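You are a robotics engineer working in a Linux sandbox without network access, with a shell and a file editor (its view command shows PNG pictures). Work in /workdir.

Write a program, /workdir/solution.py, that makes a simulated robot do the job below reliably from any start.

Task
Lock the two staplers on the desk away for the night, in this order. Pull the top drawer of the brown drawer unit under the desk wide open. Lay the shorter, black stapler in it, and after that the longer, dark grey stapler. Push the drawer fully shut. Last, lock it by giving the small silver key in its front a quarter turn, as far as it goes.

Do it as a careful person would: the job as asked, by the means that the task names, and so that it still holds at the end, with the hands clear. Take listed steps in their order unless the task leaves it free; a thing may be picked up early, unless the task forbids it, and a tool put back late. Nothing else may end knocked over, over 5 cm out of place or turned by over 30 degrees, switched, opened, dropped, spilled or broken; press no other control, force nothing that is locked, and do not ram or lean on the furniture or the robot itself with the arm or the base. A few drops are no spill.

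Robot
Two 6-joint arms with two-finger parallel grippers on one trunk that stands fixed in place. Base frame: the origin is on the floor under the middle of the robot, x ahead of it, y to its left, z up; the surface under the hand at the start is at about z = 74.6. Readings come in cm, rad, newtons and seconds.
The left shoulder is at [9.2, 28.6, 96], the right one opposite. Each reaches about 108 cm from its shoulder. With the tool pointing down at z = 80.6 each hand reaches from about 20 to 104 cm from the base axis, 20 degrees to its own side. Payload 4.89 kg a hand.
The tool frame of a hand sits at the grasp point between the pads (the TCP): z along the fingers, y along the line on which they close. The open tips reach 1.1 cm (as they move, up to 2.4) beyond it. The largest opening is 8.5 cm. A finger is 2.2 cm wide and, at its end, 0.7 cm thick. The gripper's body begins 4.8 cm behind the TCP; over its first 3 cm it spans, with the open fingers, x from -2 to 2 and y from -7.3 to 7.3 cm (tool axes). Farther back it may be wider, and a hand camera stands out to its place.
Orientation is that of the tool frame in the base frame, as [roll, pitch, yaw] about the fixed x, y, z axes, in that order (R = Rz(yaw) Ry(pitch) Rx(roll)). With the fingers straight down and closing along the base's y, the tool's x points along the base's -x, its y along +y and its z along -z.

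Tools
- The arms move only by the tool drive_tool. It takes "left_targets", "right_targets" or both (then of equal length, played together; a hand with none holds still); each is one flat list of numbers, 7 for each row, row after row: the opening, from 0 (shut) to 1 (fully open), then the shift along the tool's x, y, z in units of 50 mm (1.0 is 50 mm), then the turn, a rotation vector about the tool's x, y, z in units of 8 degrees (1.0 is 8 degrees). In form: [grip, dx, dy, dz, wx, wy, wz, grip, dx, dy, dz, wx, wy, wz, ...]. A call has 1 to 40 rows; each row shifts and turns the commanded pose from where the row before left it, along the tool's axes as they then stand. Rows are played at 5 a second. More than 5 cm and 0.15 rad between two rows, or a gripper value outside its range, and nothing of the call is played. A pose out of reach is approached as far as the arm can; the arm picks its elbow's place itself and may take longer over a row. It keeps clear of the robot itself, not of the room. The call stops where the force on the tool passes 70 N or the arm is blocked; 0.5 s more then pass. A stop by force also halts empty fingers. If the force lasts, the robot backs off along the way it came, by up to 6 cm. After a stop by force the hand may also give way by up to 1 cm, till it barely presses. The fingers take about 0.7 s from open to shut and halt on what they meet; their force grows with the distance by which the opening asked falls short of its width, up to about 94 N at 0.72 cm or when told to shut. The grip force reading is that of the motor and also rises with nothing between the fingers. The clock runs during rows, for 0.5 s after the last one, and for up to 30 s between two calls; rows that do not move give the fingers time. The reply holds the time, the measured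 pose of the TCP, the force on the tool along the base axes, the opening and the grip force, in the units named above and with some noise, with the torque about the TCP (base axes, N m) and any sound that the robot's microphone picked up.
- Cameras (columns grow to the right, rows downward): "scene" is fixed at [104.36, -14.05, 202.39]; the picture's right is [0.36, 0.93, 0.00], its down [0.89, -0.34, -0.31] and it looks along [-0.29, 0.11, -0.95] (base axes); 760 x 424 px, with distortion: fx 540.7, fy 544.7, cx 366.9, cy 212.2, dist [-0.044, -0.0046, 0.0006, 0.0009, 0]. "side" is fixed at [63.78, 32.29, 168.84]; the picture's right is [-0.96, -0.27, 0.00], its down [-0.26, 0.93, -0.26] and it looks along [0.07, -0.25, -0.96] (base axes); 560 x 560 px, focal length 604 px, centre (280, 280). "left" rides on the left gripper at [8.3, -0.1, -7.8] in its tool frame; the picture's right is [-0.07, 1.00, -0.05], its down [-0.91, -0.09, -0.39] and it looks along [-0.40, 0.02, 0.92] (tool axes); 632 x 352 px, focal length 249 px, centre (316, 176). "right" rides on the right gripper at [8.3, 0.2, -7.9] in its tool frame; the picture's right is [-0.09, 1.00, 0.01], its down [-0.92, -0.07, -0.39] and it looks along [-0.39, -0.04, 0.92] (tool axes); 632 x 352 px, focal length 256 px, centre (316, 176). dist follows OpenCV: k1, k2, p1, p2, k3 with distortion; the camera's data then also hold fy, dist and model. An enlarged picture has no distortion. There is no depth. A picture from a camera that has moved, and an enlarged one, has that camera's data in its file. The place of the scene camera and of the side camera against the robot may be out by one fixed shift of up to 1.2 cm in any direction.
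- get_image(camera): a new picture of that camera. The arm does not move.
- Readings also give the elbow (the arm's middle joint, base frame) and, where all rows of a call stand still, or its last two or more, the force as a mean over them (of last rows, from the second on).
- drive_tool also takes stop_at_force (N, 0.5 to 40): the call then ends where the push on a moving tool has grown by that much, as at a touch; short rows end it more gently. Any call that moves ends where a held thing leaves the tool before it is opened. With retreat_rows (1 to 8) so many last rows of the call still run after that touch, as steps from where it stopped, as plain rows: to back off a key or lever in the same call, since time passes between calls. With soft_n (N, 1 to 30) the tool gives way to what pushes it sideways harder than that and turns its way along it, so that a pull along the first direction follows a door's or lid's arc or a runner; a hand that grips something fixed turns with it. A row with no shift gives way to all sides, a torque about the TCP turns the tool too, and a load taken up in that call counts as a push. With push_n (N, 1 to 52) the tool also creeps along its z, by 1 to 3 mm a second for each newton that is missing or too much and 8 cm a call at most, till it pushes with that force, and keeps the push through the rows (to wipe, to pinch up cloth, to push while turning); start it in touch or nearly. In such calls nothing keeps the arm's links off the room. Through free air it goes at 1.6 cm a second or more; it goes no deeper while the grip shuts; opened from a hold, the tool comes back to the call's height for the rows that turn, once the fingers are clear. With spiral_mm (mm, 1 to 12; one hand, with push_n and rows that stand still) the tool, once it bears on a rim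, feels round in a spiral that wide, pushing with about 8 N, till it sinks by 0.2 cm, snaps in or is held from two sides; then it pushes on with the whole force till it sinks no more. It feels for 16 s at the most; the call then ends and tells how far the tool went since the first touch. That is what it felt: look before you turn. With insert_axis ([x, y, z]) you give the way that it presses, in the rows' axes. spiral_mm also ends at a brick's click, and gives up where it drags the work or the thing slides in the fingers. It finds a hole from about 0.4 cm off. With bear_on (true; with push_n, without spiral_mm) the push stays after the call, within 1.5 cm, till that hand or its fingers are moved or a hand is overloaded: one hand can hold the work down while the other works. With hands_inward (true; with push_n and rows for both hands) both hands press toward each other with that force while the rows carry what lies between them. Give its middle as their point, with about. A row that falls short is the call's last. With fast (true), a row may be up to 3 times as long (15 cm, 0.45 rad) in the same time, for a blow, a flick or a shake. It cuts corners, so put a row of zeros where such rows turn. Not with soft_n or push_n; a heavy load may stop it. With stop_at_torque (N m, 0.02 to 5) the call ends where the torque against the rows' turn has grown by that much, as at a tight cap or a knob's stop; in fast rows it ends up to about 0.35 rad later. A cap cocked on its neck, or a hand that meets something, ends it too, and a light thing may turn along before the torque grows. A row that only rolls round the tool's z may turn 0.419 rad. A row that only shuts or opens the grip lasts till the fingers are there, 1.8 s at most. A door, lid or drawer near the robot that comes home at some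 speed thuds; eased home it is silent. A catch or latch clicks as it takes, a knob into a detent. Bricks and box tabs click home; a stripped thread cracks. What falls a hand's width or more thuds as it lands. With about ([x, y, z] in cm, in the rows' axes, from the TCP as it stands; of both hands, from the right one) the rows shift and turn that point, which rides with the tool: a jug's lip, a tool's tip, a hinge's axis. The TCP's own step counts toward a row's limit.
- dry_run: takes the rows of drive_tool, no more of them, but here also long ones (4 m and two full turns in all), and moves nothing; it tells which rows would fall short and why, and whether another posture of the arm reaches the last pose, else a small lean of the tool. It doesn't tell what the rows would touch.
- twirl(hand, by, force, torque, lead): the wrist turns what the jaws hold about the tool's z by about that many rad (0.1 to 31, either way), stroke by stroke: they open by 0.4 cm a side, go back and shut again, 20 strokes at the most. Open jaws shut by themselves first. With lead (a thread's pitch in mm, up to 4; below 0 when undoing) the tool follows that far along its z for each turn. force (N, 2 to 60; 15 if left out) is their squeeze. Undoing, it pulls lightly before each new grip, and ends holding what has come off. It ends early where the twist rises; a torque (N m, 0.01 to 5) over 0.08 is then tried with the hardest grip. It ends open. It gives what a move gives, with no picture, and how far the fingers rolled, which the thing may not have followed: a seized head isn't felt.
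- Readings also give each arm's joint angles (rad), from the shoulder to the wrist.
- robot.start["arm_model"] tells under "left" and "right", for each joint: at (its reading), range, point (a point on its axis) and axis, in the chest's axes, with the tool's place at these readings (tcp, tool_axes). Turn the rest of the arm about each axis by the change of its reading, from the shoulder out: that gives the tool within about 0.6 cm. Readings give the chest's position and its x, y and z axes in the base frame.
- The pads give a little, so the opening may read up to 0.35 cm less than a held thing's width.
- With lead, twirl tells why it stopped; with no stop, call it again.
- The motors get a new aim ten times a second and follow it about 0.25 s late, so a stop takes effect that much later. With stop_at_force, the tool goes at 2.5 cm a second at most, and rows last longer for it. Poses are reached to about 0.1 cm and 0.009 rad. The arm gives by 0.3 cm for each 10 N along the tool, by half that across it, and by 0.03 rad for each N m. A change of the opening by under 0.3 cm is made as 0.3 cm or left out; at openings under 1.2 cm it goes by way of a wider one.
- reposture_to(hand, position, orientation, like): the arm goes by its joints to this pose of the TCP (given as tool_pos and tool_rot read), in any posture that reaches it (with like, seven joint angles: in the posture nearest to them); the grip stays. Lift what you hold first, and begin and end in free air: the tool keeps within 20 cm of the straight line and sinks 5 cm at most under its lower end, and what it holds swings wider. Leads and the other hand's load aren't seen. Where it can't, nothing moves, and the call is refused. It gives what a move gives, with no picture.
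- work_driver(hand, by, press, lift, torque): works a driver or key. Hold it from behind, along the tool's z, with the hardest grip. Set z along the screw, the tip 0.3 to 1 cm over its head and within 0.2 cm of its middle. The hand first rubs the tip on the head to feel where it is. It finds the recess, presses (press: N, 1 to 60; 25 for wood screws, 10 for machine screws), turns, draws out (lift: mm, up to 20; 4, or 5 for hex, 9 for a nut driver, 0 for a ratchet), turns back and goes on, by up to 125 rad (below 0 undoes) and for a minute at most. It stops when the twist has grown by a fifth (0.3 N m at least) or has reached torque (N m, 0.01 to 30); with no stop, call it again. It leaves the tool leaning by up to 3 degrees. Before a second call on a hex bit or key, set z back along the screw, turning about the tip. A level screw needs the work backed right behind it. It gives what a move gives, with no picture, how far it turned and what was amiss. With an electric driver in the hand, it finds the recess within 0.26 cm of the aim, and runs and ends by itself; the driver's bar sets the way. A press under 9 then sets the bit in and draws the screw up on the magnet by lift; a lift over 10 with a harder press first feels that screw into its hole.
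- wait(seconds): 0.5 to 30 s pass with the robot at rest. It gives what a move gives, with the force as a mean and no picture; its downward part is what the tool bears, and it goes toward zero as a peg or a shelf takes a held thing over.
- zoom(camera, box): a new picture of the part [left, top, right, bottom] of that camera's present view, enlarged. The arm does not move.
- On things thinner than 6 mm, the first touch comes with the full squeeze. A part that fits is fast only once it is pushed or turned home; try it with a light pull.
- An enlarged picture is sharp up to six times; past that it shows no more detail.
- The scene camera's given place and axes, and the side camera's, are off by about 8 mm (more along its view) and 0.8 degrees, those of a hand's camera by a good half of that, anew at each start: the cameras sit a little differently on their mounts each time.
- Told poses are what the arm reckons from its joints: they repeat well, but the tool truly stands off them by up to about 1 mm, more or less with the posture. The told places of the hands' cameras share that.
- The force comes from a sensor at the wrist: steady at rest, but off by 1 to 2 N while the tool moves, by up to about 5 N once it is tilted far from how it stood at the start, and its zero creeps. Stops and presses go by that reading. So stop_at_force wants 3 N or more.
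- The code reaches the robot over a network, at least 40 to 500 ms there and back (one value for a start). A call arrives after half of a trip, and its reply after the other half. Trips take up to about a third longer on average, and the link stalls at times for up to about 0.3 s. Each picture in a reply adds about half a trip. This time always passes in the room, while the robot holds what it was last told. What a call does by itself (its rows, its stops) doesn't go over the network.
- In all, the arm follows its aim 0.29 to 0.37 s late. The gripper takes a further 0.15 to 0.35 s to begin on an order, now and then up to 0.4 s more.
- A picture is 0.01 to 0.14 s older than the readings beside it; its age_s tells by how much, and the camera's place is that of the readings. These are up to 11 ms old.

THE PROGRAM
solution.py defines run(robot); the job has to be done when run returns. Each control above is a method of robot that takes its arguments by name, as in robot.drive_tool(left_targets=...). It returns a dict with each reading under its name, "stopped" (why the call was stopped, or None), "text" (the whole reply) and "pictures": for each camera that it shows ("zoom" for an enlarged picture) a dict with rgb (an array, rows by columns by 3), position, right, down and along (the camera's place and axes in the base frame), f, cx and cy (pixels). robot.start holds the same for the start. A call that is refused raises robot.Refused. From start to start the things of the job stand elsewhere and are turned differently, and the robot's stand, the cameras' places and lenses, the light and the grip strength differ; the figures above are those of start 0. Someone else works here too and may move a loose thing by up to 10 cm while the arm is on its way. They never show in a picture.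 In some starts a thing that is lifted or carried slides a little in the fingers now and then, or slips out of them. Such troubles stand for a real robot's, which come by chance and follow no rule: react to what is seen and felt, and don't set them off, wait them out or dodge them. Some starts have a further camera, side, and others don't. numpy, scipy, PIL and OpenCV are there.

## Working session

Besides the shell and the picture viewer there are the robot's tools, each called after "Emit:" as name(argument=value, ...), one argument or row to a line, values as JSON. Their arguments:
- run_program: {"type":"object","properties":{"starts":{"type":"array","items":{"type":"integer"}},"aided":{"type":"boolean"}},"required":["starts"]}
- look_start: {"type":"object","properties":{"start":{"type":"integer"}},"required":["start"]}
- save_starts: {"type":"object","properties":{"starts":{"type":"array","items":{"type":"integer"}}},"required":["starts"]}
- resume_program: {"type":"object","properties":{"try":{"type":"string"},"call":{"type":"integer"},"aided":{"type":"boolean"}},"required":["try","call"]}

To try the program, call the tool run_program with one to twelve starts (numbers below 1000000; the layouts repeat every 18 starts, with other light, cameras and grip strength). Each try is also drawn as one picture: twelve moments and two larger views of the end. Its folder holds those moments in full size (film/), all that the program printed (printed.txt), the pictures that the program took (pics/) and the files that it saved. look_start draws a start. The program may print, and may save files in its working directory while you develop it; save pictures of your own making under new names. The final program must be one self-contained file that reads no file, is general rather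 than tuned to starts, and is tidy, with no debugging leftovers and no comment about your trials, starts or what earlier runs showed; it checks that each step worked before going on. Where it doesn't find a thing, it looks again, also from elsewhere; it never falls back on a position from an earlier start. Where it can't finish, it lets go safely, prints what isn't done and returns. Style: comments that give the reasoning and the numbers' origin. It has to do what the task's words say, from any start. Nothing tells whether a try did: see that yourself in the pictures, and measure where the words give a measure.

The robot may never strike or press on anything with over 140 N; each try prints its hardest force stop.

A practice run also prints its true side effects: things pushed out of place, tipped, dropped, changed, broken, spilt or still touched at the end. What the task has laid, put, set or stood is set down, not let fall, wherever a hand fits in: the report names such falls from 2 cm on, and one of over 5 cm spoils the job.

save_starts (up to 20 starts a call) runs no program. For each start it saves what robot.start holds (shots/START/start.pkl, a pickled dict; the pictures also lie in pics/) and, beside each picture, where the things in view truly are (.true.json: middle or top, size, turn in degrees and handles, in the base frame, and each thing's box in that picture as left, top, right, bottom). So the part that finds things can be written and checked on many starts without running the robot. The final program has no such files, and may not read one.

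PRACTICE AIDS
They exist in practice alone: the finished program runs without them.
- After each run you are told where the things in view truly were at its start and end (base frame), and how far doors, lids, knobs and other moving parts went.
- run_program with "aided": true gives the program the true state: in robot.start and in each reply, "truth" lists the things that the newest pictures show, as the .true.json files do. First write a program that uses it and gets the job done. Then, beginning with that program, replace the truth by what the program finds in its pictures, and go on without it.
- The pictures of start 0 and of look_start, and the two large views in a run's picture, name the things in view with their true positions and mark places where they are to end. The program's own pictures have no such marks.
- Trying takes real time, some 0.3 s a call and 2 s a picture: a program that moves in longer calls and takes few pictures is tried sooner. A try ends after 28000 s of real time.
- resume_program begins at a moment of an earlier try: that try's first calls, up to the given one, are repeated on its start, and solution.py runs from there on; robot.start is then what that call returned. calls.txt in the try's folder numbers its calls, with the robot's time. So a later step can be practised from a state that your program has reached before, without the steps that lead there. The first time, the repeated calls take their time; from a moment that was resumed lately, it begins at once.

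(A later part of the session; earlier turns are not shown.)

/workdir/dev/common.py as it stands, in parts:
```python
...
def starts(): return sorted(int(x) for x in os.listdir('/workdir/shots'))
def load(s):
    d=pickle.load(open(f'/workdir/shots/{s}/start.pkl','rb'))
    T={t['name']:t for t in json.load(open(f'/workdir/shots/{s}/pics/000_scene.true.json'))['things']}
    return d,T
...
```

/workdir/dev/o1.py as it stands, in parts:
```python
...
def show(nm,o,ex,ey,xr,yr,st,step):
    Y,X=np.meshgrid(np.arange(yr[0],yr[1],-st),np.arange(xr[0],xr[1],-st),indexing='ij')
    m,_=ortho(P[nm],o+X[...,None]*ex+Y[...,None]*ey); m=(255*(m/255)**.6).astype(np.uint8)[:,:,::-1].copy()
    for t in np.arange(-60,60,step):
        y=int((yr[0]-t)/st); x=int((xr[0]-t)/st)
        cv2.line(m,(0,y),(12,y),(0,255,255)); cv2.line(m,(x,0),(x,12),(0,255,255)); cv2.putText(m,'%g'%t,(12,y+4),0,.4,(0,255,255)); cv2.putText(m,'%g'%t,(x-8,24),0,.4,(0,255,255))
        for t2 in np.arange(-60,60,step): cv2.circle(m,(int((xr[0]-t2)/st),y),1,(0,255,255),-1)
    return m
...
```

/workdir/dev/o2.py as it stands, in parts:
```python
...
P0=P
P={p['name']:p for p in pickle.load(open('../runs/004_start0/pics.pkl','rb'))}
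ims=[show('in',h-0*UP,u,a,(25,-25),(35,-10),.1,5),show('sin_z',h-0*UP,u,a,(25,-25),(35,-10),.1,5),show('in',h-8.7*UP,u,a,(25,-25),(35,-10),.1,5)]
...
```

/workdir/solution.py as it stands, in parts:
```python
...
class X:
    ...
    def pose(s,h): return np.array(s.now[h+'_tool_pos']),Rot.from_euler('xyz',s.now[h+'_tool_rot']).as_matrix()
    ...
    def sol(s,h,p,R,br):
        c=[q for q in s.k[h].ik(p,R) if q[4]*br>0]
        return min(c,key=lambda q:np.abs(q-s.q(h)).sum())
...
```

View /workdir/dev/sheet.png

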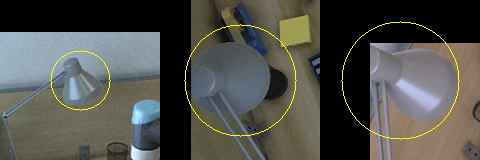

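```bash
mkdir -p /workdir/dev/src; cd /workdir/dev/src; cat > a_head.py <<'E'
"""Lock the two staplers away in the top drawer of the unit under the desk.

The desk's front edge is found in the first pictures. The left hand's camera
then finds the drawer unit under it, and a model of the unit is fitted to
several views. The left hand pulls the drawer out to its stop, lays in the
black and then the grey stapler, pushes the drawer home and turns the key. A
stapler beyond its reach is first brought along the desk by the right hand.
Every move is planned beforehand on a model of the arms and the furniture.

Lengths are in cm, angles in rad, forces in N. "Unit axes" have their origin in
the middle of the shut top drawer's handle bar: x points out of the front, y to
the right of someone who faces the front, z up.
"""

from dataclasses import dataclass, replace
from itertools import product

import cv2
import numpy as np
from scipy.optimize import least_squares
from scipy.spatial.transform import Rotation

X, Y, Z = np.eye(3)
DEG = np.pi / 180

# The furniture's build in unit axes, measured in close pictures and by touch.
HANDLE_HEIGHT = 55.6      # over the floor; a first guess, the fit sets the height
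HANDLE_PITCH = 15.0       # from one drawer's handle down to the next
HANDLE_HALF = 8.6         # half the bar's length
BAR_HALF = 0.6            # half the side of the square bar and of its legs
FRONT_X = -2.8            # face of the shut drawers
FRONT_THICK = 1.8
FRONT_HALF = 20.0         # half the fronts' width
FRONT_TOP, FRONT_JOINT, FRONT_FOOT = 3.6, -11.3, -48.0   # joint: under the top drawer
UNIT_TOP = 6.8
TRAVEL = 35.0             # length of the drawer's runners
INSIDE_HALF = 14.0        # half the drawer's inner width
DRAWER_FLOOR = -8.7
LOCK = np.array([-2.65, 15.15, 2.15])   # middle of the round lock plate's face
LOCK_RADIUS = 1.05
BOW_OUT = 2.35            # from the lock plate to the middle of the key's flat bow
DESK_TOP = 19.3
DESK_EDGE = -4.5          # x of the desk's front edge
DESK_END = -21.0          # y of its left end
DESK_BACK = -56.0         # behind this x stand the lamp, a box and other tall things

# The gripper, from the robot's description.
OPEN = 8.5
FINGER_HALF, FINGER_THICK = 1.1, 0.7


class Trouble(Exception):
    """A step did not work; the text says what was seen or felt."""


# ---------------------------------------------------------------- geometry

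def unit(v):
    return v / np.linalg.norm(v, axis=-1, keepdims=True)


def wrap(angle):
    return (angle + np.pi) % (2 * np.pi) - np.pi


def heading(v):
    return np.arctan2(v[1], v[0])


def spin(axis, angle):
    return Rotation.from_rotvec(axis * angle).as_matrix()


def pointing(z, x):
    """Axes with z as given and x as near to the given x as can be."""
    x = unit(x - z * (z @ x))
    return np.stack([x, np.cross(z, x), z], axis=1)


class Pose:
    """A place p and axes R (as columns)."""

    def __init__(self, p=(0, 0, 0), R=np.eye(3)):
        self.p, self.R = np.array(p, float), R

    def __matmul__(self, other):
        return Pose(self.out(other.p), self.R @ other.R)

    def inverse(self):
        return Pose(-self.p @ self.R, self.R.T)

    def out(self, points):
        return np.asarray(points) @ self.R.T + self.p

    def into(self, points):
        return (np.asarray(points) - self.p) @ self.R

    def shifted(self, by):
        return Pose(self.p + by, self.R)

    def back(self, by):
        return self.shifted(-by * self.R[:, 2])

    def turned(self, axis, angle, about):
        turn = spin(axis, angle)
        return Pose(about + turn @ (self.p - about), turn @ self.R)

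    def turn_to(self, other):
        """The rotation vector, in this pose's axes, that leads to the other's axes."""
        return Rotation.from_matrix(self.R.T @ other.R).as_rotvec()


def line(corners, step=2.0, turn=0.1):
    """Poses along straight legs through the corners, at most step and turn apart."""
    poses = [corners[0]]
    for a, b in zip(corners, corners[1:]):
        twist = a.turn_to(b)
        count = int(max(np.linalg.norm(b.p - a.p) / step, np.linalg.norm(twist) / turn)) + 1
        shares = np.arange(1, count + 1)[:, None] / count
        turns = Rotation.from_rotvec(shares * twist).as_matrix()
        poses += [Pose(a.p + s * (b.p - a.p), a.R @ R) for s, R in zip(shares, turns)]
    return poses


class Box:
    """A box from corner lo to corner hi in the axes of a pose."""

    def __init__(self, lo, hi, pose=Pose()):
        self.lo, self.hi, self.pose = np.array(lo, float), np.array(hi, float), pose

    def distance(self, points):
        """Distance to the surface; below zero inside."""
        local = self.pose.into(points)
        over = np.maximum(self.lo - local, local - self.hi)
        return np.linalg.norm(np.maximum(over, 0), axis=-1) + np.minimum(over.max(-1), 0)

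    def on_ray(self, eye, points):
        """Whether the rays from the eye through the points meet the box."""
        eye = self.pose.into(eye)
        rays = self.pose.into(points) - eye + 1e-9
        a, b = (self.lo - eye) / rays, (self.hi - eye) / rays
        return np.minimum(a, b).max(-1) < np.maximum(a, b).min(-1)

    def outline(self, eye, spacing):
        """Points on the outline seen from the eye, with the way along it and the way out."""
        middle, half = (self.lo + self.hi) / 2, (self.hi - self.lo) / 2
        eye = self.pose.into(eye) - middle
        rows = []
        for k, si, sj in product(range(3), (-1, 1), (-1, 1)):
            i, j = (k + 1) % 3, (k + 2) % 3
            # An edge is on the outline where just one of its two faces is seen.
            if (si * eye[i] > half[i]) == (sj * eye[j] > half[j]):
                continue
            along, foot = np.eye(3)[k], np.zeros(3)
            foot[i], foot[j] = si * half[i], sj * half[j]
            outward = unit(np.cross(along, foot - eye))
            outward *= np.sign(outward @ foot)
            count = max(1, round(2 * half[k] / spacing))
            for share in (2 * np.arange(count) + 1) / count - 1:
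                rows.append([self.pose.out(middle + foot + share * half[k] * along),
                             self.pose.R @ along, self.pose.R @ outward])
        return np.array(rows).reshape(-1, 3, 3)

E
cat > b_arm.py <<'E'

# ---------------------------------------------------------------- the arms

JOINTS = [0, 1, 3, 4, 5, 6]   # the third of the seven readings belongs to no joint


def tip_reach(width):
    """How far the fingertips stand beyond the TCP: they swing from 1.1 open to 2.4 shut."""
    return 2.4 - 1.3 * (width / OPEN) ** 3


class Arm:
    """Closed-form kinematics of one arm, and its shape as a set of balls.

    The sizes come from the robot's arm model. The right arm mirrors the left in
    y. A tool pose has two postures, told apart by the sign of the fifth joint
    ("wrist" +1 or -1); near zero between them the wrist is singular.
    """

    def __init__(self, start, side):
        model = start["arm_model"][side]
        points, axes = np.array(model["point"])[JOINTS], np.array(model["axis"])[JOINTS]
        self.side = side
        self.mirror = np.array([1, 1 if side == "left" else -1, 1])
        self.low, self.high = np.array(model["range"])[JOINTS].T
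        self.shoulder = points[0] + start["chest position"]
        self.upper = np.linalg.norm(np.cross(points[2] - points[1], axes[1]))
        self.fore = np.linalg.norm(np.cross(points[3] - points[2], axes[1]))
        self.offset = abs((points[4] - points[0]) @ axes[1])
        self.neck = abs((points[5] - points[4]) @ axes[4])
        self.hand = abs((model["tcp"] - points[4]) @ axes[5])
        self.read(start)
        self.asked = min(self.width, OPEN)   # the opening that the rows ask for
        picture = start["pictures"][side]
        self.eye = self.tool.into(picture["position"])
        self.gaze = np.array(picture["along"]) @ self.tool.R

    def read(self, reply):
        axes = Rotation.from_euler("xyz", reply[f"{self.side}_tool_rot"]).as_matrix()
        self.tool = Pose(reply[f"{self.side}_tool_pos"], axes)
        self.q = np.array(reply[f"{self.side}_joint angles"])[JOINTS]
        self.width = reply[f"{self.side}_width"]
        self.force = np.array(reply[f"{self.side}_wrist_force"])

    def chain(self, q):
        """For rows of joint angles: the joints' places, two of their axes, and the tool."""
        q = np.atleast_2d(q).T[:, :, None]
        ahead = np.cos(q[0]) * X - np.sin(q[0]) * Y
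        across = np.cross(Z, ahead)

        def leaning(angle):
            return np.sin(angle) * ahead + np.cos(angle) * Z

        pitch = q[1] + q[2] - q[3]
        neck = leaning(pitch + np.pi / 2)
        z = -np.sin(q[4]) * leaning(pitch) - np.cos(q[4]) * across
        x = np.sin(q[5]) * np.cross(z, neck) - np.cos(q[5]) * neck
        links = [self.upper * leaning(q[1]), self.fore * leaning(q[1] + q[2]),
                 -self.offset * across, self.neck * neck, self.hand * z]
        places = self.shoulder + np.cumsum(links, axis=0) * self.mirror
        x, z = x * self.mirror, z * self.mirror
        axes = np.stack([x, np.cross(z, x), z], axis=-1)
        return places, across * self.mirror, neck * self.mirror, axes

    def poses(self, q):
        places, _, _, axes = self.chain(q)
        return [Pose(p, R) for p, R in zip(places[-1], axes)]

    def solve(self, poses, wrist=1):
        """Joint angles that follow closely spaced poses smoothly, or None."""
        x, z = (np.array([pose.R[:, k] for pose in poses]) * self.mirror for k in (0, 2))
        centre = ([pose.p for pose in poses] - self.shoulder) * self.mirror - self.hand * z
        radius = np.hypot(centre[:, 0], centre[:, 1])
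        if radius.min() < self.offset + 4:   # closer in, the shoulder is singular
            return None
        pan = heading(centre.T) + np.arcsin(self.offset / radius)
        ahead = np.outer(np.cos(pan), X) + np.outer(np.sin(pan), Y)
        across = np.cross(Z, ahead)
        neck = wrist * unit(np.cross(z, across) + 1e-9)
        end = centre - self.neck * neck
        far, high = (end * ahead).sum(1), end[:, 2]
        bend = (far**2 + high**2 - self.upper**2 - self.fore**2) / (2 * self.upper * self.fore)
        elbow = np.arccos(np.clip(bend, -1, 1))
        lift = np.arctan2(far, high) - np.arctan2(self.fore * np.sin(elbow),
                                                  self.upper + self.fore * np.cos(elbow))
        pitch = np.arctan2(-neck[:, 2], (neck * ahead).sum(1))
        swing = wrist * np.arccos(np.clip(-(z * across).sum(1), -1, 1))
        roll = np.arctan2((x * np.cross(z, neck)).sum(1), -(x * neck).sum(1))
        middle = (self.low + self.high) / 2
        q = middle + wrap(np.stack([-pan, lift, elbow, lift + elbow - pitch, swing, roll], 1) - middle)
        jumps = np.abs(np.diff(q, axis=0)).max(initial=0) > 0.6
        return None if jumps or self.leeway(q) < 0 else q

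    def leeway(self, q):
        """The least angle left before a joint's stop, a straight elbow or the singular wrist."""
        q = np.atleast_2d(q)
        stops = np.minimum(q - self.low, self.high - q).min()
        return min(stops - 0.06, q[:, 2].min() - 0.25, np.abs(q[:, 4]).min() - 0.22)

    def link_balls(self, q):
        """Centres (posture, ball, xyz) and radii of balls along the links.

        The tubes' radii and the upper arm's offset are read from pictures of the arm.
        """
        (elbow, first, second, third, tcp), across, neck, axes = self.chain(q)
        z = axes[:, :, 2]
        tubes = [(self.shoulder - 13.8 * across, elbow - 13.8 * across, 6.0, 8),
                 (elbow, first, 4.5, 9),
                 (elbow - 16 * across, elbow - across, 6.2, 3),
                 (first + 2 * across, second, 4.8, 4),
                 (second - 2 * neck, third, 4.8, 4),
                 (third - 2 * z, tcp - 15 * z, 4.8, 4)]
        centres = [a + s * (b - a) for a, b, _, n in tubes for s in np.linspace(0, 1, n)]
        return np.stack(centres, 1), np.array([r for _, _, r, n in tubes for _ in range(n)])

    def hand_balls(self, q, width):
        """The same for the gripper's body, its camera and the fingers at an opening."""
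        half, tip = width / 2, tip_reach(width)
        balls = [(0, 0, -6.8, 2.0), (*(self.eye - 1.5 * self.gaze), 2.6), (5.5, 0, -11, 1.8)]
        for s in (-1, 1):
            balls += [(0, s * 2.2, -11.3, 4.0), (0, s * 2.7, -6.8, 2.0), (0, s * 5.3, -6.8, 2.0),
                      (0, s * (half + 1.2), tip - 5.2, 1.7)]
            balls += [(x, s * (half + 0.7 * r), tip - depth, r) for x in (-0.6, 0.6)
                      for depth, r in ((0.5, 0.55), (1.5, 0.75), (2.8, 0.9))]
        balls = np.array(balls)
        places, _, _, axes = self.chain(q)
        return places[-1][:, None] + balls[:, :3] @ axes.transpose(0, 2, 1), balls[:, 3]

    def balls(self):
        """All the arm's balls as it stands."""
        links, hand = self.link_balls(self.q), self.hand_balls(self.q, self.width)
        return np.vstack([links[0][0], hand[0][0]]), np.hstack([links[1], hand[1]])

E
cat > c_view.py <<'E'

# ---------------------------------------------------------------- pictures

class View:
    """A picture with its camera and with the arms that may hide things in it."""

    def __init__(self, picture, arms):
        self.rgb = picture["rgb"].astype(np.float32)
        axes = np.stack([picture[k] for k in ("right", "down", "along")], axis=1)
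        self.told = self.camera = Pose(picture["position"], axes)
        self.focal = np.array([picture["f"], picture.get("fy") or picture["f"]])
        self.centre = np.array([picture["cx"], picture["cy"]]) - 0.5   # as an array index
        self.dist = picture.get("dist")
        self.balls = [ball for arm in arms for ball in zip(*arm.balls())]

    def correct(self, mount):
        """Apply the camera's error on its mount: a shift and a turn in its own axes."""
        self.camera = self.told @ Pose(mount[:3], spin(mount[3:], 1))

    def pixels(self, points):
        local = self.camera.into(points)
        depth = np.maximum(local[..., 2], 1e-3)
        x, y = local[..., 0] / depth, local[..., 1] / depth
        if self.dist is not None:
            k1, k2, p1, p2, k3 = self.dist
            x, y = np.clip(x, -1.2, 1.2), np.clip(y, -1.2, 1.2)
            r2 = np.minimum(x * x + y * y, 1.2)   # far outside the picture the series folds back
            gain = 1 + r2 * (k1 + r2 * (k2 + r2 * k3))
            x, y = (x * gain + 2 * p1 * x * y + p2 * (r2 + 2 * x * x),
                    y * gain + 2 * p2 * x * y + p1 * (r2 + 2 * y * y))
        return np.stack([x, y], axis=-1) * self.focal + self.centre

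    def shows(self, points):
        """Which points lie in the picture and are not hidden by an arm or a finger."""
        pixels = self.pixels(points)
        seen = ((pixels > 2) & (pixels < np.array(self.rgb.shape[1::-1]) - 3)).all(-1)
        rays = points[seen] - self.camera.p
        lengths = np.linalg.norm(rays, axis=-1)
        free = np.ones(len(rays), bool)
        for centre, radius in self.balls:
            offset = centre - self.camera.p
            far = np.linalg.norm(offset)
            radius = radius + 0.4 + 0.02 * far   # the camera's place and axes are a little off
            if far > radius + 1.5:               # nearer balls are the camera's own housing
                free &= (rays @ offset < lengths * np.sqrt(far**2 - radius**2)) | (lengths < far)
        seen[seen] = free
        return seen

    def warmth(self, blur):
        """Red against blue: about 0.2 on the brown fronts, below 0 on metal, floor and wall."""
        rgb = cv2.GaussianBlur(self.rgb, (0, 0), blur)
        return (rgb[..., 0] - rgb[..., 2]) / (rgb[..., 0] + rgb[..., 2] + 10)

    def woodness(self):
        """High on the pale desk and on paper, low on what is dark or bluish grey."""
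        return self.rgb[..., 0] - 0.5 * self.rgb[..., 2]


def sample(image, pixels):
    return map_coordinates(image, [pixels[..., 1], pixels[..., 0]], order=1, mode="nearest")


def find_desk_edge(views):
    """The desk's front edge as (level direction out of the desk, a point of it), or None.

    It is the longest straight step from dark floor to pale wood. The pictures
    are laid onto the plane of the desk top, where only that step falls on the
    same line in all of them.
    """
    x, y = np.mgrid[-30:160, -130:130].astype(float)
    grid = np.stack([x, y, np.full_like(x, HANDLE_HEIGHT + DESK_TOP)], axis=-1)
    slope = np.zeros((2, *x.shape))
    for view in views:
        wood = view.woodness()
        wood = np.clip(wood / max(np.percentile(wood, 90), 50), 0, 1)
        flat = cv2.GaussianBlur(sample(wood, view.pixels(grid)), (0, 0), 1)
        seen = cv2.erode(view.shows(grid).astype(np.uint8), np.ones((3, 3)))
        slope += np.array(np.gradient(flat)) * seen
    steep = np.hypot(*slope) > 0.04
    points, slope = grid[steep], slope[:, steep].T
    best, edge = 5.0, None   # a step along some 30 cm gives this much
    for angle in np.arange(-120, 120, 0.5) * DEG:
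        inward = spin(Z, angle)[:, 0]
        facing = unit(slope) @ inward[:2] > 0.9
        votes, far = np.histogram(points[facing] @ inward, np.arange(15, 130, 0.5),
                                  weights=slope[facing] @ inward[:2])
        votes = np.convolve(votes, [0.25, 0.5, 0.5, 0.5, 0.25], "same")
        if votes.max() > best:
            best, edge = votes.max(), (-inward, far[votes.argmax()] * inward)
    return edge

E
sed -i 's/^from scipy.optimize import least_squares/from scipy.ndimage import map_coordinates\nfrom scipy.optimize import least_squares/' a_head.py
cat > d_unit.py <<'E'

# ---------------------------------------------------------------- the drawer unit

def handle_boxes(out, z):
    """The bar and the two legs of a handle."""
    legs = [Box((out + FRONT_X, y - BAR_HALF, z - BAR_HALF), (out - BAR_HALF, y + BAR_HALF, z + BAR_HALF))
            for y in (BAR_HALF - HANDLE_HALF, HANDLE_HALF - BAR_HALF)]
    return [Box((out - BAR_HALF, -HANDLE_HALF, z - BAR_HALF),
                (out + BAR_HALF, HANDLE_HALF, z + BAR_HALF)), *legs]


class DrawerUnit:
    """Where the unit stands, fitted to all the left hand's views of it.

    The model's outlines (fronts, handles, lock plate) are drawn to the steps
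    between brown and not brown in the pictures. The hand is turned differently
    from view to view, so the same fit also gives the camera's error on its
    mount, which is too large for the key if left in.
    """

    def __init__(self, origin, yaw):
        self.origin, self.yaw = np.array(origin, float), yaw
        self.size = 1.0                  # against the measures above
        self.lock_shift = np.zeros(3)
        self.mount = np.zeros(6)
        self.openings = [0.0]            # how far the top drawer stood out, rest after rest
        self.views = []                  # (view, warmth, index of its opening)

    @property
    def frame(self):
        return Pose(self.origin, spin(Z, self.yaw))

    @property
    def opening(self):
        return self.openings[-1]

    @property
    def lock(self):
        return self.frame.out(self.size * LOCK + self.lock_shift + self.opening * X)

    def search(self, view):
        """Slide a coarse pattern of the front along the desk's edge; True if it is there."""
        heights = -HANDLE_PITCH * np.arange(3)
        groups = [[(FRONT_X, y, z) for y in (-18, -15, -12, 12, 15, 18) for z in range(-44, 0, 6)]
                  + [(FRONT_X, y, z + 2) for y in (-4, 0, 4) for z in heights],
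                  [(0, y, z) for y in np.linspace(-7.5, 7.5, 7) for z in heights],
                  [(FRONT_X, y, z) for y in (-23, 23) for z in range(-44, 0, 6)]]
        frame, warmth = self.frame, view.warmth(1.2)
        shifts = np.mgrid[-5:5.1:0.5, -60:101:1.5, -1.5:1.6:1.0].reshape(3, -1).T
        origins = frame.out(shifts)
        best, found = 0.12, None   # under half of the step from brown to metal or floor
        for yaw in self.yaw + np.array([-2, 0, 2]) * DEG:
            means = []
            for group in groups:
                pixels = view.pixels(origins[:, None] + np.array(group) @ spin(Z, yaw).T)
                inside = ((pixels > 0) & (pixels < warmth.shape[::-1])).all(-1)
                mean = (sample(warmth, pixels) * inside).sum(1) / np.maximum(inside.sum(1), 1)
                means.append(np.where(inside.mean(1) > 0.6, mean, np.nan))
            handles, sides = np.nan_to_num(means[0] - np.array(means[1:]))
            score = np.sqrt(np.maximum(handles, 0) * np.maximum(sides, 0))
            if score.max() > best:
                best, found = score.max(), (origins[score.argmax()], yaw)
        if found:
            self.origin, self.yaw = found
        return found is not None

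    def edges(self, view, opening):
        """Model edges that a view should show.

        Gives rows of (point, way along, way to the brown side) for the shut unit,
        and for each what it belongs to: 0 carcass, 1 top drawer, 2 its lock.
        """
        eye = self.frame.into(view.camera.p)
        back = FRONT_X - FRONT_THICK
        lower = Box((back, -FRONT_HALF, FRONT_FOOT), (FRONT_X, FRONT_HALF, FRONT_JOINT))
        top = Box((back + opening, -FRONT_HALF, FRONT_JOINT), (FRONT_X + opening, FRONT_HALF, FRONT_TOP))
        slab = Box((-40, -FRONT_HALF, FRONT_TOP), (FRONT_X, FRONT_HALF, UNIT_TOP))
        handles = [handle_boxes(opening * (k == 0), -k * HANDLE_PITCH) for k in range(3)]
        lock = LOCK + opening * X
        # The key's bow mirrors the brown front, so nothing behind it can be used.
        key = Box(lock + (1.0, -0.3, -1.3), lock + (BOW_OUT + 1.2, 0.3, 1.3))
        tray = Box((back, -FRONT_HALF, FRONT_JOINT), (back + opening, FRONT_HALF, FRONT_TOP))
        metal = [key, *sum(handles, [])]

        def meets(boxes, points):
            return np.any([box.on_ray(eye, points) for box in boxes], axis=0)

        rows, parts = [], []

        def keep(edges, part, front, against_room=False):
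            brown, other = edges[:, 0] + 0.3 * edges[:, 2], edges[:, 0] - 0.3 * edges[:, 2]
            good = meets([front], brown) & ~meets(metal, brown) & ~meets([key], other)
            if against_room:
                good &= ~meets([lower, top, slab], other)
            if part == 0:
                good &= ~meets([top, tray], edges[:, 0])
            rows.append(edges[good] - (part > 0) * opening * np.outer(X, X))
            parts.append(np.full(good.sum(), part))

        inward = np.array([1, 1, -1])[:, None]
        keep(lower.outline(eye, 2.5) * inward, 0, lower, against_room=True)
        keep(top.outline(eye, 1.5) * inward, 1, top, against_room=True)
        for k, boxes in enumerate(handles):
            for box in boxes:
                keep(box.outline(eye, 0.8), int(k == 0), lower if k else top)
        spokes = np.array([spin(X, angle)[:, 1] for angle in np.arange(0, 360, 12) * DEG])
        keep(np.stack([lock + LOCK_RADIUS * spokes, np.cross(X, spokes), spokes], 1), 2, top)
        return np.vstack(rows), np.hstack(parts)

    def place(self, points, parts, opening):
        """Model points in the base frame."""
        return self.frame.out(self.size * points + np.outer(parts > 0, opening * X)
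                              + np.outer(parts == 2, self.lock_shift))

    def match(self, view, warmth, opening, reach):
        """Look up to reach (cm) to both sides of each model edge for its step in the picture."""
        edges, parts = self.edges(view, opening)
        points = self.place(edges[:, 0], parts, opening)
        seen = view.shows(points)
        edges, parts, points = edges[seen], parts[seen], points[seen]
        pixels = view.pixels(points)
        along, brown = (view.pixels(points + 0.1 * edges[:, k] @ self.frame.R.T) - pixels for k in (1, 2))
        normals = unit(along[:, ::-1] * (1, -1))
        normals *= np.sign((normals * brown).sum(1))[:, None]
        per_cm = view.focal[0] / view.camera.into(points)[:, 2]
        offsets = np.outer(np.maximum(reach * per_cm, 2.5), np.linspace(-1, 1, 61))
        probes = pixels[:, None] + offsets[..., None] * normals[:, None]
        span = np.maximum(1.5, 0.06 * per_cm)[:, None, None] * normals[:, None]
        steps = sample(warmth, probes + span) - sample(warmth, probes - span)
        peak = steps.argmax(1)
        index = np.arange(len(peak))
        good = (steps[index, peak] > 0.07) & (peak % 60 > 0)   # the pictures' grain gives less
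        return dict(points=edges[good, 0], parts=parts[good], pixels=probes[index, peak][good],
                    normals=normals[good], per_cm=per_cm[good], sought=parts)

    def misses(self, view, opening, match):
        """How far the model edges lie from their steps, in units of the expected scatter."""
        pixels = view.pixels(self.place(match["points"], match["parts"], opening))
        scatter = np.hypot(0.5, 0.05 * match["per_cm"])   # half a pixel and half a millimetre
        return ((pixels - match["pixels"]) * match["normals"]).sum(1) / scatter

    def agreement(self, part):
        """The share of a part's edges that the newest view shows where the model has them."""
        view, warmth, _ = self.views[-1]
        match = self.match(view, warmth, self.opening, 0.4)
        near = np.abs(self.misses(view, self.opening, match)) < 2.5
        return (near & (match["parts"] == part)).sum() / max((match["sought"] == part).sum(), 12)

    def seek_opening(self, view, choices):
        """Take the opening at which the view shows most of the top drawer's edges."""
        view.correct(self.mount)
        warmth = view.warmth(1.0)
        self.openings[-1] = max(choices, key=lambda opening: (
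            self.match(view, warmth, opening, 0.4)["parts"] > 0).sum())

    def add(self, *views, reaches=(1.0, 0.4)):
        """Fit again with further views, looking for the edges ever closer to the model."""
        self.views += [(view, view.warmth(1.0), len(self.openings) - 1) for view in views]

        def assume(v):
            self.origin, self.yaw, self.size = v[:3], v[3], 1 + v[4]
            self.lock_shift, self.mount, self.openings = v[5:8], v[8:14], list(v[14:])
            for view, _, _ in self.views:
                view.correct(self.mount)

        values = np.hstack([self.origin, self.yaw, self.size - 1, self.lock_shift, self.mount, self.openings])
        # What is known beforehand, as a value and its spread. The mount's spread is the
        # robot description's; the place and the openings are left nearly free.
        known = np.hstack([values[:4], np.zeros(10), self.openings])
        spread = np.hstack([5, 5, 2, 0.1, 0.003, 0.03, 0.2, 0.2, [0.15] * 3, [0.15 * DEG] * 3,
                            [1] * len(self.openings)])

        def residuals(v, matches):
            assume(v)
            return np.hstack([self.misses(view, self.openings[k], match)
                              for (view, _, k), match in zip(self.views, matches)])

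        def softened(v, matches):
            # Edges matched to the wrong step must count for little; what is known counts in full.
            misses = residuals(v, matches)
            return np.hstack([np.sign(misses) * np.sqrt(2 * np.log1p(misses**2 / 2)), (v - known) / spread])

        for reach in reaches:
            assume(values)
            matches = [self.match(view, warmth, self.openings[k], reach) for view, warmth, k in self.views]
            values = least_squares(softened, values, x_scale=spread, args=(matches,), max_nfev=30).x
        assume(values)

E
cd ..; cat > build.py <<'E'
import glob,sys
src=''.join(open(f).read() for f in sorted(glob.glob('/workdir/dev/src/*.py')))
open('/workdir/dev/sol.py','w').write(src)
if len(sys.argv)>1:
    extra='' if sys.argv[1]=='final' else ''.join(open('/workdir/dev/'+f).read() for f in sys.argv[1:])
    open('/workdir/solution.py','w').write(src+extra)
E
cat >> common.py <<'E'
def true_frame(T):
    import sol
    D=T['top drawer']; K=T['drawer key']
    # the axis has two digits only: the lock's offset from the handle adds to it
    h,ax,u=frame(T); return sol.Pose(h,sol.spin(sol.Z,sol.heading(ax)))
E
cat > t_edge.py <<'E'
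from common import *
import sol,time
from sol import *
for s in starts():
    d,T=load(s);F=true_frame(T);arms=[Arm(d,h) for h in('left','right')]
    for a in arms:
        q=a.solve([a.tool]); assert np.abs(q-a.q).max()<.01 and np.abs(a.poses(a.q)[0].R-a.tool.R).max()<.01
    out=[];t=time.time()
    for cams in(('left','right','scene','side'),('left','right','scene'),('left','right')):
        e=find_desk_edge([View(d['pictures'][c],arms) for c in cams])
        if e is None: out.append(None); continue
        n,p=e; out.append(np.array([wrap(heading(n)-heading(F.R[:,0]))/DEG,(p-F.p)@n]))
        if len(cams)==3: n0,p0=n,p
    t=time.time()-t
    f0=Pose(p0-DESK_EDGE*n0+HANDLE_HEIGHT*Z,spin(Z,heading(n0))); U=DrawerUnit(f0.out([0,f0.into(arms[0].shoulder)[1]-35,0]),heading(n0))
    v=View(d['pictures']['left'],arms); ok=U.search(v); r=[ok,F.into(U.origin)]
    if ok:
        U.add(v,reaches=(2,1,.4)); r+=[F.into(U.origin),round(wrap(U.yaw-heading(F.R[:,0]))/DEG,1),np.array([U.opening,U.agreement(0),U.agreement(1)])]
    print(s,*out,'%.1fs'%t,*r)
E
python3 build.py; python3 t_edge.py
```

```text
0 [-0.65 -4.07] [-0.15 -2.84] [ 1.85 -2.45] 0.3s True [-1.34 -0.3  -1.2 ] [-0.39  0.55  0.96] 1.6 [0.23 0.65 0.82]
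1 [ 0.22 -5.17] [ 0.22 -5.17] [-0.28 -4.9 ] 0.3s True [-0.68  1.17 -0.3 ] [-1.27  0.27 -0.71] 2.2 [-0.08  0.77  0.88]
2 [-0.15 -4.05] [-0.15 -4.05] [ 0.35 -3.31] 0.3s True [-1.05 -0.18 -2.2 ] [-0.88 -0.32 -0.98] 1.4 [-0.04  0.67  0.71]
3 [-0.31 -4.68] [-0.31 -4.68] [ 0.19 -3.97] 0.3s True [-1.68  0.33 -2.1 ] [-1.62  0.03 -0.85] 1.0 [0.15 0.73 0.84]
4 [-0.36 -4.16] [-0.36 -4.16] [-0.86 -4.93] 0.3s True [-0.17 -0.96 -0.3 ] [-1.33 -2.38 -1.74] 1.4 [-0.16  0.65  0.93]
5 [ 0.34 -2.42] [ 0.34 -2.42] [ 1.34 -1.94] 0.3s True [-0.41 -0.8  -0.8 ] [-0.86 -0.78 -0.88] 1.8 [-0.03  0.69  0.81]
6 [-0.28 -3.85] [ 0.22 -3.57] [2.22 0.02] 0.3s True [-0.07  0.04  0.  ] [-0.74 -0.31 -0.22] 1.1 [-0.03  0.75  0.87]
7 [-0.43 -1.89] [-0.43 -1.89] [ 1.07 -2.66] 0.3s True [-0.38  0.75 -0.6 ] [-0.74  0.4  -0.58] 0.8 [0.24 0.66 0.81]
8 [ 0.35 -3.75] [ 0.35 -3.75] [ 1.35 -2.23] 0.3s True [-0.25 -0.93 -0.2 ] [ 0.08 -0.26  1.09] 2.1 [0.16 0.7  0.83]
9 [-0.14 -4.62] [-0.14 -4.62] [-0.14 -4.12] 0.3s True [-0.12  0.65 -0.8 ] [-0.87 -0.67 -2.02] 1.3 [-0.11  0.64  0.87]
10 [ 0.48 -2.96] [ 0.48 -2.96] [-0.02 -3.66] 0.2s True [ 0.05 -1.14  0.1 ] [-0.02 -1.32  0.34] 2.6 [-0.08  0.73  0.81]
11 [ 1.41 -2.05] [ 1.41 -2.05] [ 0.41 -3.43] 0.2s True [-1.55 -0.09 -0.9 ] [-0.77  0.5   1.5 ] 0.9 [0.12 0.62 0.8 ]
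12 [ 0.97 -2.54] [ 0.97 -2.54] [ 0.47 -3.27] 0.3s True [ 0.45  0.83 -0.8 ] [-0.3  -0.03 -1.23] 2.1 [-0.21  0.74  0.88]
13 [ 0.81 -3.25] [ 0.81 -3.25] [ 2.81 -1.01] 0.3s True [ 0.24  0.27 -1.  ] [ 0.02 -0.37 -0.87] 1.6 [-0.07  0.75  0.8 ]
14 [ 0.29 -3.22] [ 0.29 -3.22] [ 0.29 -3.22] 0.3s True [0.28 0.96 0.8 ] [-0.73 -0.01 -0.65] 1.9 [-0.07  0.67  0.72]
15 [ 0.36 -2.78] [ 0.86 -2.07] [ 0.86 -2.07] 0.3s True [ 0.43  0.4  -1.3 ] [-0.03  0.45 -1.82] -0.6 [-0.3   0.73  0.83]
16 [ 0.22 -2.99] [ 1.22 -3.01] [ 1.22 -2.51] 0.2s True [ 0.01 -0.67 -0.1 ] [ 0.09 -0.15  0.72] 1.3 [0.21 0.72 0.87]
17 [ 0.63 -5.26] [ 0.13 -6.04] [ 0.13 -4.04] 0.3s True [-1.04 -0.19 -0.2 ] [-0.98 -0.3   0.8 ] 1.3 [0.2  0.77 0.86]
18 [-0.15 -3.34] [ 0.85 -2.39] [ 0.85 -2.89] 0.3s True [-0.89 -0.14 -1.2 ] [-0.55  0.12  0.4 ] 0.6 [0.14 0.77 0.86]
19 [-1.28 -5.87] [-1.28 -5.87] [ 1.22 -2.73] 0.3s True [-0.37  0.15 -0.3 ] [-0.83 -0.29 -0.25] 1.8 [-0.    0.7   0.83]
20 [ 0.35 -4.31] [ 0.35 -4.31] [ 0.35 -3.81] 0.3s True [-0.81  0.7  -1.2 ] [0.24 1.02 1.  ] 1.9 [0.13 0.79 0.85]
21 [ 0.69 -3.77] [ 0.69 -3.77] [ 0.69 -3.77] 0.3s True [-1.76 -0.98 -2.1 ] [-0.4   0.47  1.39] 1.9 [0.26 0.67 0.76]
22 [-0.36 -4.16] [-0.36 -4.66] [-0.36 -4.66] 0.3s True [-0.66  0.56 -0.3 ] [-1.43 -1.82 -1.58] 1.0 [0.01 0.68 0.95]
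23 [-0.16 -2.16] [-0.16 -2.16] [ 2.84 -0.76] 0.3s True [ 0.34 -0.13  0.2 ] [-0.24 -0.57  0.13] 2.0 [-0.13  0.72  0.92]
24 [ 0.22 -4.07] [ 0.22 -4.07] [ 1.22 -3.02] 0.2s True [-0.57  0.03  0.  ] [-0.39 -0.34  0.39] 1.6 [0.05 0.71 0.78]
25 [-0.93 -4.14] [-0.93 -3.64] [ 0.07 -4.14] 0.3s True [0.88 1.42 0.4 ] [-0.01  0.76 -0.04] 2.1 [-0.18  0.71  0.9 ]
26 [ 0.35 -4.25] [ 0.35 -4.25] [ 1.35 -2.23] 0.3s True [-0.26  0.58 -0.2 ] [-1.23  0.07 -0.95] 2.1 [-0.08  0.68  0.86]
27 [-0.14 -4.12] [-0.14 -4.12] [ 0.36 -3.39] 0.3s True [-0.62 -0.84 -1.8 ] [-1.29 -0.7  -1.74] 2.0 [0.19 0.74 0.72]
28 [-0.02 -3.66] [ 0.48 -2.96] [ 2.48 -0.71] 0.3s True [1.04 0.38 1.1 ] [ 0.78 -0.24  0.98] 1.1 [-0.06  0.71  0.85]
29 [ 0.41 -3.93] [ 0.41 -3.93] [ 0.41 -3.43] 0.3s True [-0.43 -0.24  0.1 ] [-1.06  0.29 -0.12] 1.4 [0.14 0.71 0.74]
30 [ 0.47 -3.77] [ 1.97 -2.08] [ 0.97 -2.54] 0.3s True [-0.56 -0.58 -0.8 ] [ 0.52 -0.12  1.05] 1.2 [0.11 0.71 0.84]
31 [ 0.81 -2.75] [ 0.31 -2.95] [ 0.81 -2.75] 0.3s True [-0.95 -0.55 -1.  ] [-1.49 -0.54 -0.66] 1.6 [0.17 0.81 0.86]
32 [ 3.29 -1.1 ] [ 3.29 -1.1 ] [ 3.29 -1.1 ] 0.3s True [-0.12  0.26 -1.2 ] [-0.29  0.53 -0.8 ] 1.5 [-0.02  0.75  0.78]
33 [-0.64 -5.2 ] [-0.64 -5.2 ] [-0.64 -4.7 ] 0.3s True [0.31 1.36 0.7 ] [-1.04 -1.01 -2.47] 1.7 [-0.12  0.77  0.93]
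34 [-0.28 -3.67] [ 0.22 -2.92] [ 2.22 -0.47] 0.3s True [-0.93  0.58 -1.1 ] [-0.2   0.09  0.49] 0.7 [0.22 0.67 0.81]
35 [ 1.13 -2.48] [ 1.13 -2.48] [ 2.13 -1.44] 0.3s True [ 0.52  0.02 -0.2 ] [-0.35 -0.09 -0.67] 2.0 [-0.23  0.73  0.86]
36 [ 1.35 -2.17] [ 2.35 -1.24] [ 2.35 -0.74] 0.3s True [-0.28  0.86 -0.2 ] [0.05 1.44 0.72] 2.7 [-0.09  0.74  0.89]
51 [-0.14 -3.99] [-0.14 -3.99] [-0.64 -4.7 ] 0.3s True [ 0.01 -0.46  0.7 ] [-0.22 -1.36 -1.09] 0.4 [0.19 0.8  0.94]
```

```bash
cd /workdir/dev; cat >> common.py <<'E'
def run_views(path,start,names=None,skip=()):
    import sol
    d,_=load(start); arms=[sol.Arm(d,h) for h in('left','right')]; out=[]
    for p in pickle.load(open(path+'/pics.pkl','rb')):
        if names and p['name'] not in names: continue
        for a in arms: a.read(p['read'])
        v=sol.View(p,arms); v.name=p['name']; v.T=p['T']; out.append(v)
    return out
def draw_unit(U,v,warm,op,reach=.4):
    im=(255*(v.rgb/255)**.6).astype(np.uint8)[:,:,::-1].copy(); e,parts=U.edges(v,op); P=U.place(e[:,0],parts,op)
    for p in v.pixels(P[v.shows(P)]): cv2.circle(im,tuple(np.round(p).astype(int)),1,(0,0,255),-1)
    for p in U.match(v,warm,op,reach)['pixels']: cv2.circle(im,tuple(np.round(p).astype(int)),1,(0,255,0),-1)
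    return im
def sheet(ims,nc=3):
    H=max(i.shape[0] for i in ims);W=max(i.shape[1] for i in ims)
    ims=[np.pad(i,((0,H-i.shape[0]),(0,W-i.shape[1]),(0,0))) for i in ims]
    while len(ims)%nc: ims.append(ims[0]*0)
    cv2.imwrite('/workdir/dev/sheet.png',np.vstack([np.hstack(ims[i:i+nc]) for i in range(0,len(ims),nc)]))
E
cat > cal.py <<'E'
from common import *
import sol
from sol import *
NAMES=['HANDLE_HALF','HANDLE_PITCH','barz','barx','FRONT_HALF','FRONT_FOOT','FRONT_X','FRONT_THICK','lockx','locky','lockz','LOCK_RADIUS']
def basis(P,parts):
    S=sol;B=np.zeros((len(P),3,12)); x,y,z=P.T
    h=(np.abs(y)<9)&(z>-35)&(z<1)&(x>S.FRONT_X+.01)&(parts<2); k=np.round(-z/S.HANDLE_PITCH); f=~h&(parts<2); l=parts==2
    B[:,1,0]=h*(np.abs(y)>7.2)*np.sign(y); B[:,2,1]=-k*h; B[:,2,2]=h*(z+k*S.HANDLE_PITCH)/.6; B[:,0,3]=h*(np.abs(x)<.7)*x/.6
    B[:,1,4]=f*y/20; B[:,2,5]=f*(z<S.FRONT_FOOT+.1); B[:,0,6]=f|l; B[:,0,7]=-1.*f*(x<S.FRONT_X-1)
    B[:,0,8]=l;B[:,1,9]=l;B[:,2,10]=l;B[:,:,11]=l[:,None]*(P-S.LOCK)
    return B
def calibrate(Us):
    Ms=[[U.match(v,w,U.openings[k],.5 if np.linalg.norm(v.camera.p-U.origin)<22 else 1.5) for v,w,k in U.views] for U in Us]
    Bs=[[basis(m['points'],m['parts']) for m in M] for M in Ms]
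    x0=np.hstack([np.zeros(12)]+[np.hstack([U.origin,U.yaw,U.mount]) for U in Us])
    def res(x):
        r=[];pr=[x[:12]/2]
        for i,U in enumerate(Us):
            y=x[12+10*i:22+10*i];U.origin,U.yaw,U.mount=y[:3],y[3],y[4:]; pr.append(y[4:]/([.25]*3+[.26*DEG]*3))
            for (v,w,k),m,B in zip(U.views,Ms[i],Bs[i]):
                v.correct(U.mount); r.append(U.misses(v,U.openings[k],dict(m,points=m['points']+B@x[:12])))
        r=np.hstack(r); return np.hstack([np.sign(r)*np.sqrt(2*np.log1p(r**2/2))]+pr)
    s=least_squares(res,x0,x_scale='jac'); sd=np.sqrt(np.diag(np.linalg.inv(s.jac.T@s.jac)))
    print({n:'%.2f+-%.2f'%(v,e) for n,v,e in zip(NAMES,s.x,sd)},'rms',s.fun.std().round(2),len(s.fun)); return s.x[:12]
if __name__=='__main__':
    V=run_views('../runs/003_start0',0,'far far_z top top_z front keyL keyL_z keyF keyF_z'.split())+run_views('../runs/004_start0',0,'pre shut key16 key16_z key8 key8_z key0 key0_z'.split())
    d,T=load(0);F=true_frame(T); V.append(View(d['pictures']['left'],[Arm(d,'left')]))
    U=DrawerUnit(F.p,heading(F.R[:,0])); U.add(*V)
    for it in range(3):
        dx=calibrate([U])
        for n,v in zip(NAMES,dx):
            if n.isupper(): setattr(sol,n,getattr(sol,n)+v)
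        sol.LOCK=sol.LOCK+dx[8:11]+[dx[6],0,0]
        print(F.into(U.origin),wrap(U.yaw-heading(F.R[:,0]))/DEG,U.mount[:3],U.mount[3:]/DEG,U.size,U.lock_shift,U.openings); U.add()
    print({n:round(float(getattr(sol,n)),2) for n in NAMES if n.isupper()},sol.LOCK,F.into(U.lock),F.into(T['drawer key']['pivot']))
    sheet([draw_unit(U,v,w,0) for v,w,k in U.views if getattr(v,'name','') in('far','top','pre','key16_z','key8_z','key0_z')])
E
python3 cal.py
```

```text
{'HANDLE_HALF': '-0.39+-0.01', 'HANDLE_PITCH': '0.05+-0.01', 'barz': '-0.08+-0.01', 'barx': '0.08+-0.01', 'FRONT_HALF': '-0.60+-0.02', 'FRONT_FOOT': '-1.93+-0.06', 'FRONT_X': '0.34+-0.02', 'FRONT_THICK': '-0.14+-0.07', 'lockx': '-0.30+-0.02', 'locky': '-0.45+-0.01', 'lockz': '0.02+-0.01', 'LOCK_RADIUS': '-0.02+-0.00'} rms 1.12 2189
[0.07 0.31 0.03] 0.30736414322772093 [0.16 0.22 0.4 ] [0.24 0.28 0.16] 0.9997072377410212 [ 0.1   0.14 -0.05] [np.float64(0.0659075977177465)]
{'HANDLE_HALF': '0.06+-0.01', 'HANDLE_PITCH': '0.02+-0.01', 'barz': '-0.08+-0.01', 'barx': '0.08+-0.01', 'FRONT_HALF': '0.11+-0.02', 'FRONT_FOOT': '-0.33+-0.06', 'FRONT_X': '-0.09+-0.02', 'FRONT_THICK': '-0.21+-0.07', 'lockx': '0.13+-0.02', 'locky': '0.05+-0.01', 'lockz': '0.00+-0.01', 'LOCK_RADIUS': '0.00+-0.00'} rms 1.05 2118
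[0.1  0.31 0.01] 0.28140974576814826 [0.16 0.23 0.39] [0.26 0.28 0.16] 0.9964176194857645 [ 0.07  0.14 -0.03] [np.float64(0.005824214612767287)]
{'HANDLE_HALF': '0.02+-0.01', 'HANDLE_PITCH': '0.03+-0.01', 'barz': '-0.07+-0.01', 'barx': '0.08+-0.01', 'FRONT_HALF': '0.06+-0.02', 'FRONT_FOOT': '-0.13+-0.06', 'FRONT_X': '-0.01+-0.02', 'FRONT_THICK': '0.02+-0.07', 'lockx': '0.05+-0.02', 'locky': '0.04+-0.01', 'lockz': '-0.00+-0.01', 'LOCK_RADIUS': '0.00+-0.00'} rms 1.06 2138
[0.11 0.31 0.01] 0.2791063485285251 [0.15 0.23 0.38] [0.26 0.29 0.15] 0.9933792205326223 [ 0.04  0.15 -0.01] [np.float64(-0.01767357515159522)]
{'HANDLE_HALF': 8.29, 'HANDLE_PITCH': 15.1, 'FRONT_HALF': 19.57, 'FRONT_FOOT': -50.4, 'FRONT_X': -2.56, 'FRONT_THICK': 1.47, 'LOCK_RADIUS': 1.03} [-2.54 14.8   2.17] [-2.48 15.14  2.15] [-2.51 15.11  2.2 ]
```

View /workdir/dev/sheet.png

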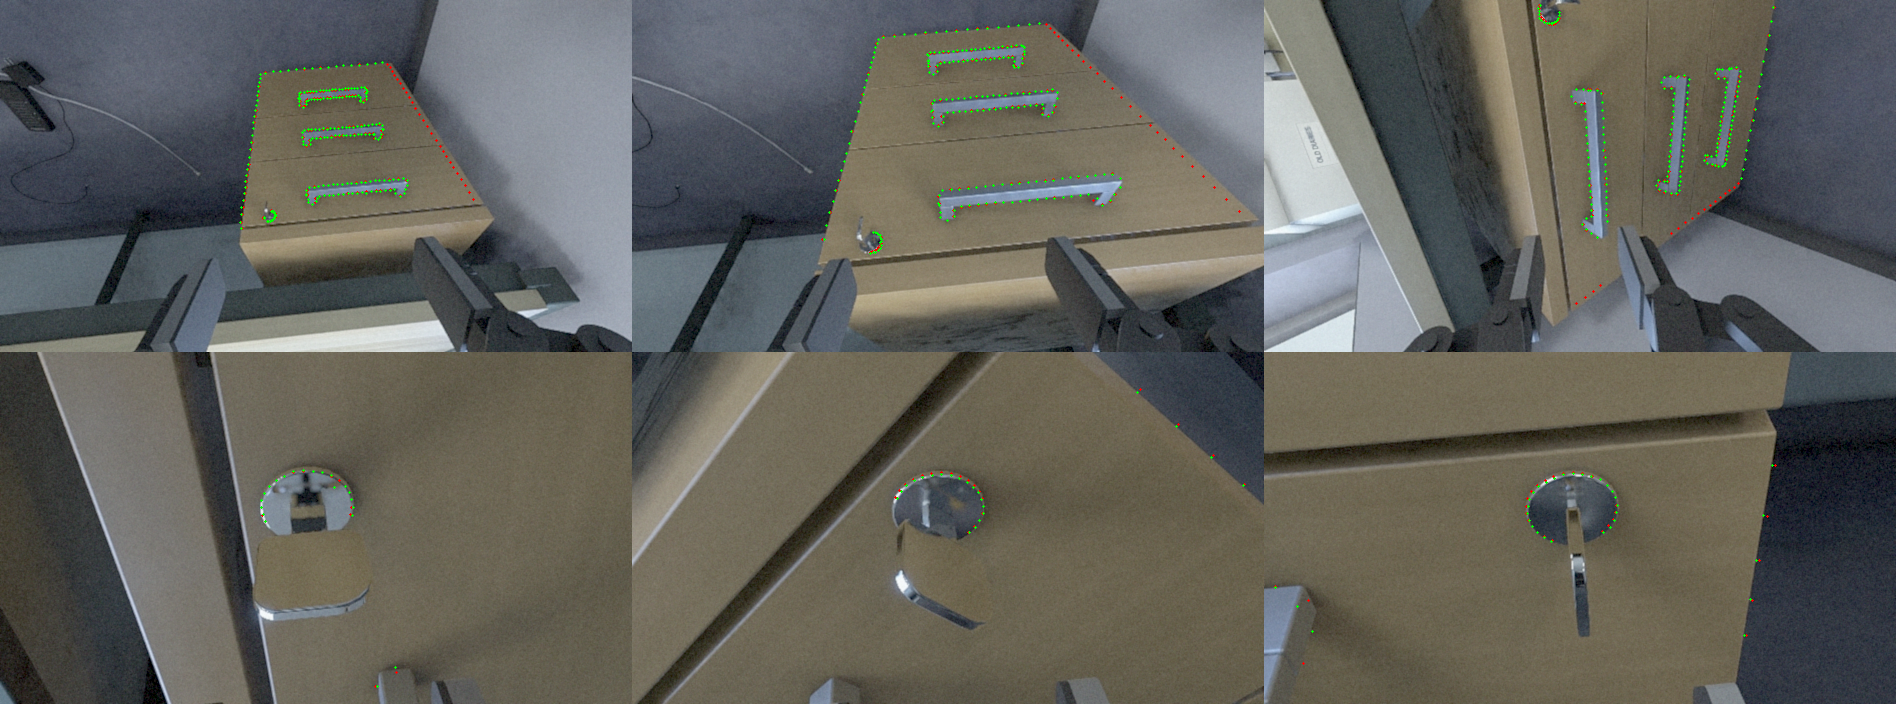

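```bash
cd /workdir/dev; python3 - <<'E'
s=open('src/a_head.py').read()
s=s.replace("HANDLE_HALF = 8.6 ","HANDLE_HALF = 8.55").replace("FRONT_X = -2.8 ","FRONT_X = -2.6 ").replace("FRONT_HALF = 20.0 ","FRONT_HALF = 19.75").replace("-11.3, -48.0","-11.3, -50.1").replace("[-2.65, 15.15, 2.15]","[-2.5, 15.1, 2.15]").replace("LOCK_RADIUS = 1.05","LOCK_RADIUS = 1.02").replace("FRONT_THICK = 1.8","FRONT_THICK = 1.6")
open('src/a_head.py','w').write(s)
s=open('cal.py').read()
s=s.replace("U.add(*V)","U.mount=np.array([.15,.23,.38,.26*DEG,.29*DEG,.15*DEG]); U.add(*V)").replace("        dx=calibrate","        U.size=1;U.lock_shift*=0;U.openings=[0]\n        dx=calibrate").replace("range(3)","range(2)").replace("; U.add()","")
open('cal.py','w').write(s)
E
python3 build.py; python3 cal.py
```

```text
{'HANDLE_HALF': '0.18+-0.02', 'HANDLE_PITCH': '-0.04+-0.01', 'barz': '-0.07+-0.01', 'barx': '0.07+-0.01', 'FRONT_HALF': '0.23+-0.02', 'FRONT_FOOT': '0.04+-0.06', 'FRONT_X': '-0.01+-0.02', 'FRONT_THICK': '-0.26+-0.07', 'lockx': '-0.02+-0.02', 'locky': '0.27+-0.02', 'lockz': '0.00+-0.01', 'LOCK_RADIUS': '-0.00+-0.00'} rms 1.15 2136
[ 0.1  -0.21  0.01] 0.18526159170393275 [0.17 0.2  0.41] [0.19 0.25 0.14] 1 [-0.  0. -0.] [0]
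{'HANDLE_HALF': '-0.54+-0.01', 'HANDLE_PITCH': '0.04+-0.01', 'barz': '-0.08+-0.01', 'barx': '0.07+-0.01', 'FRONT_HALF': '-0.59+-0.02', 'FRONT_FOOT': '0.16+-0.06', 'FRONT_X': '0.12+-0.02', 'FRONT_THICK': '0.27+-0.07', 'lockx': '-0.09+-0.02', 'locky': '-0.54+-0.01', 'lockz': '-0.02+-0.01', 'LOCK_RADIUS': '0.00+-0.00'} rms 1.14 2216
[0.11 0.33 0.02] 0.2998766961673656 [0.16 0.22 0.38] [0.25 0.28 0.16] 1 [-0.  0. -0.] [0]
{'HANDLE_HALF': 8.19, 'HANDLE_PITCH': 15.0, 'FRONT_HALF': 19.39, 'FRONT_FOOT': -49.9, 'FRONT_X': -2.49, 'FRONT_THICK': 1.61, 'LOCK_RADIUS': 1.02} [-2.49 14.83  2.13] [-2.46 15.14  2.15] [-2.51 15.11  2.2 ]
```

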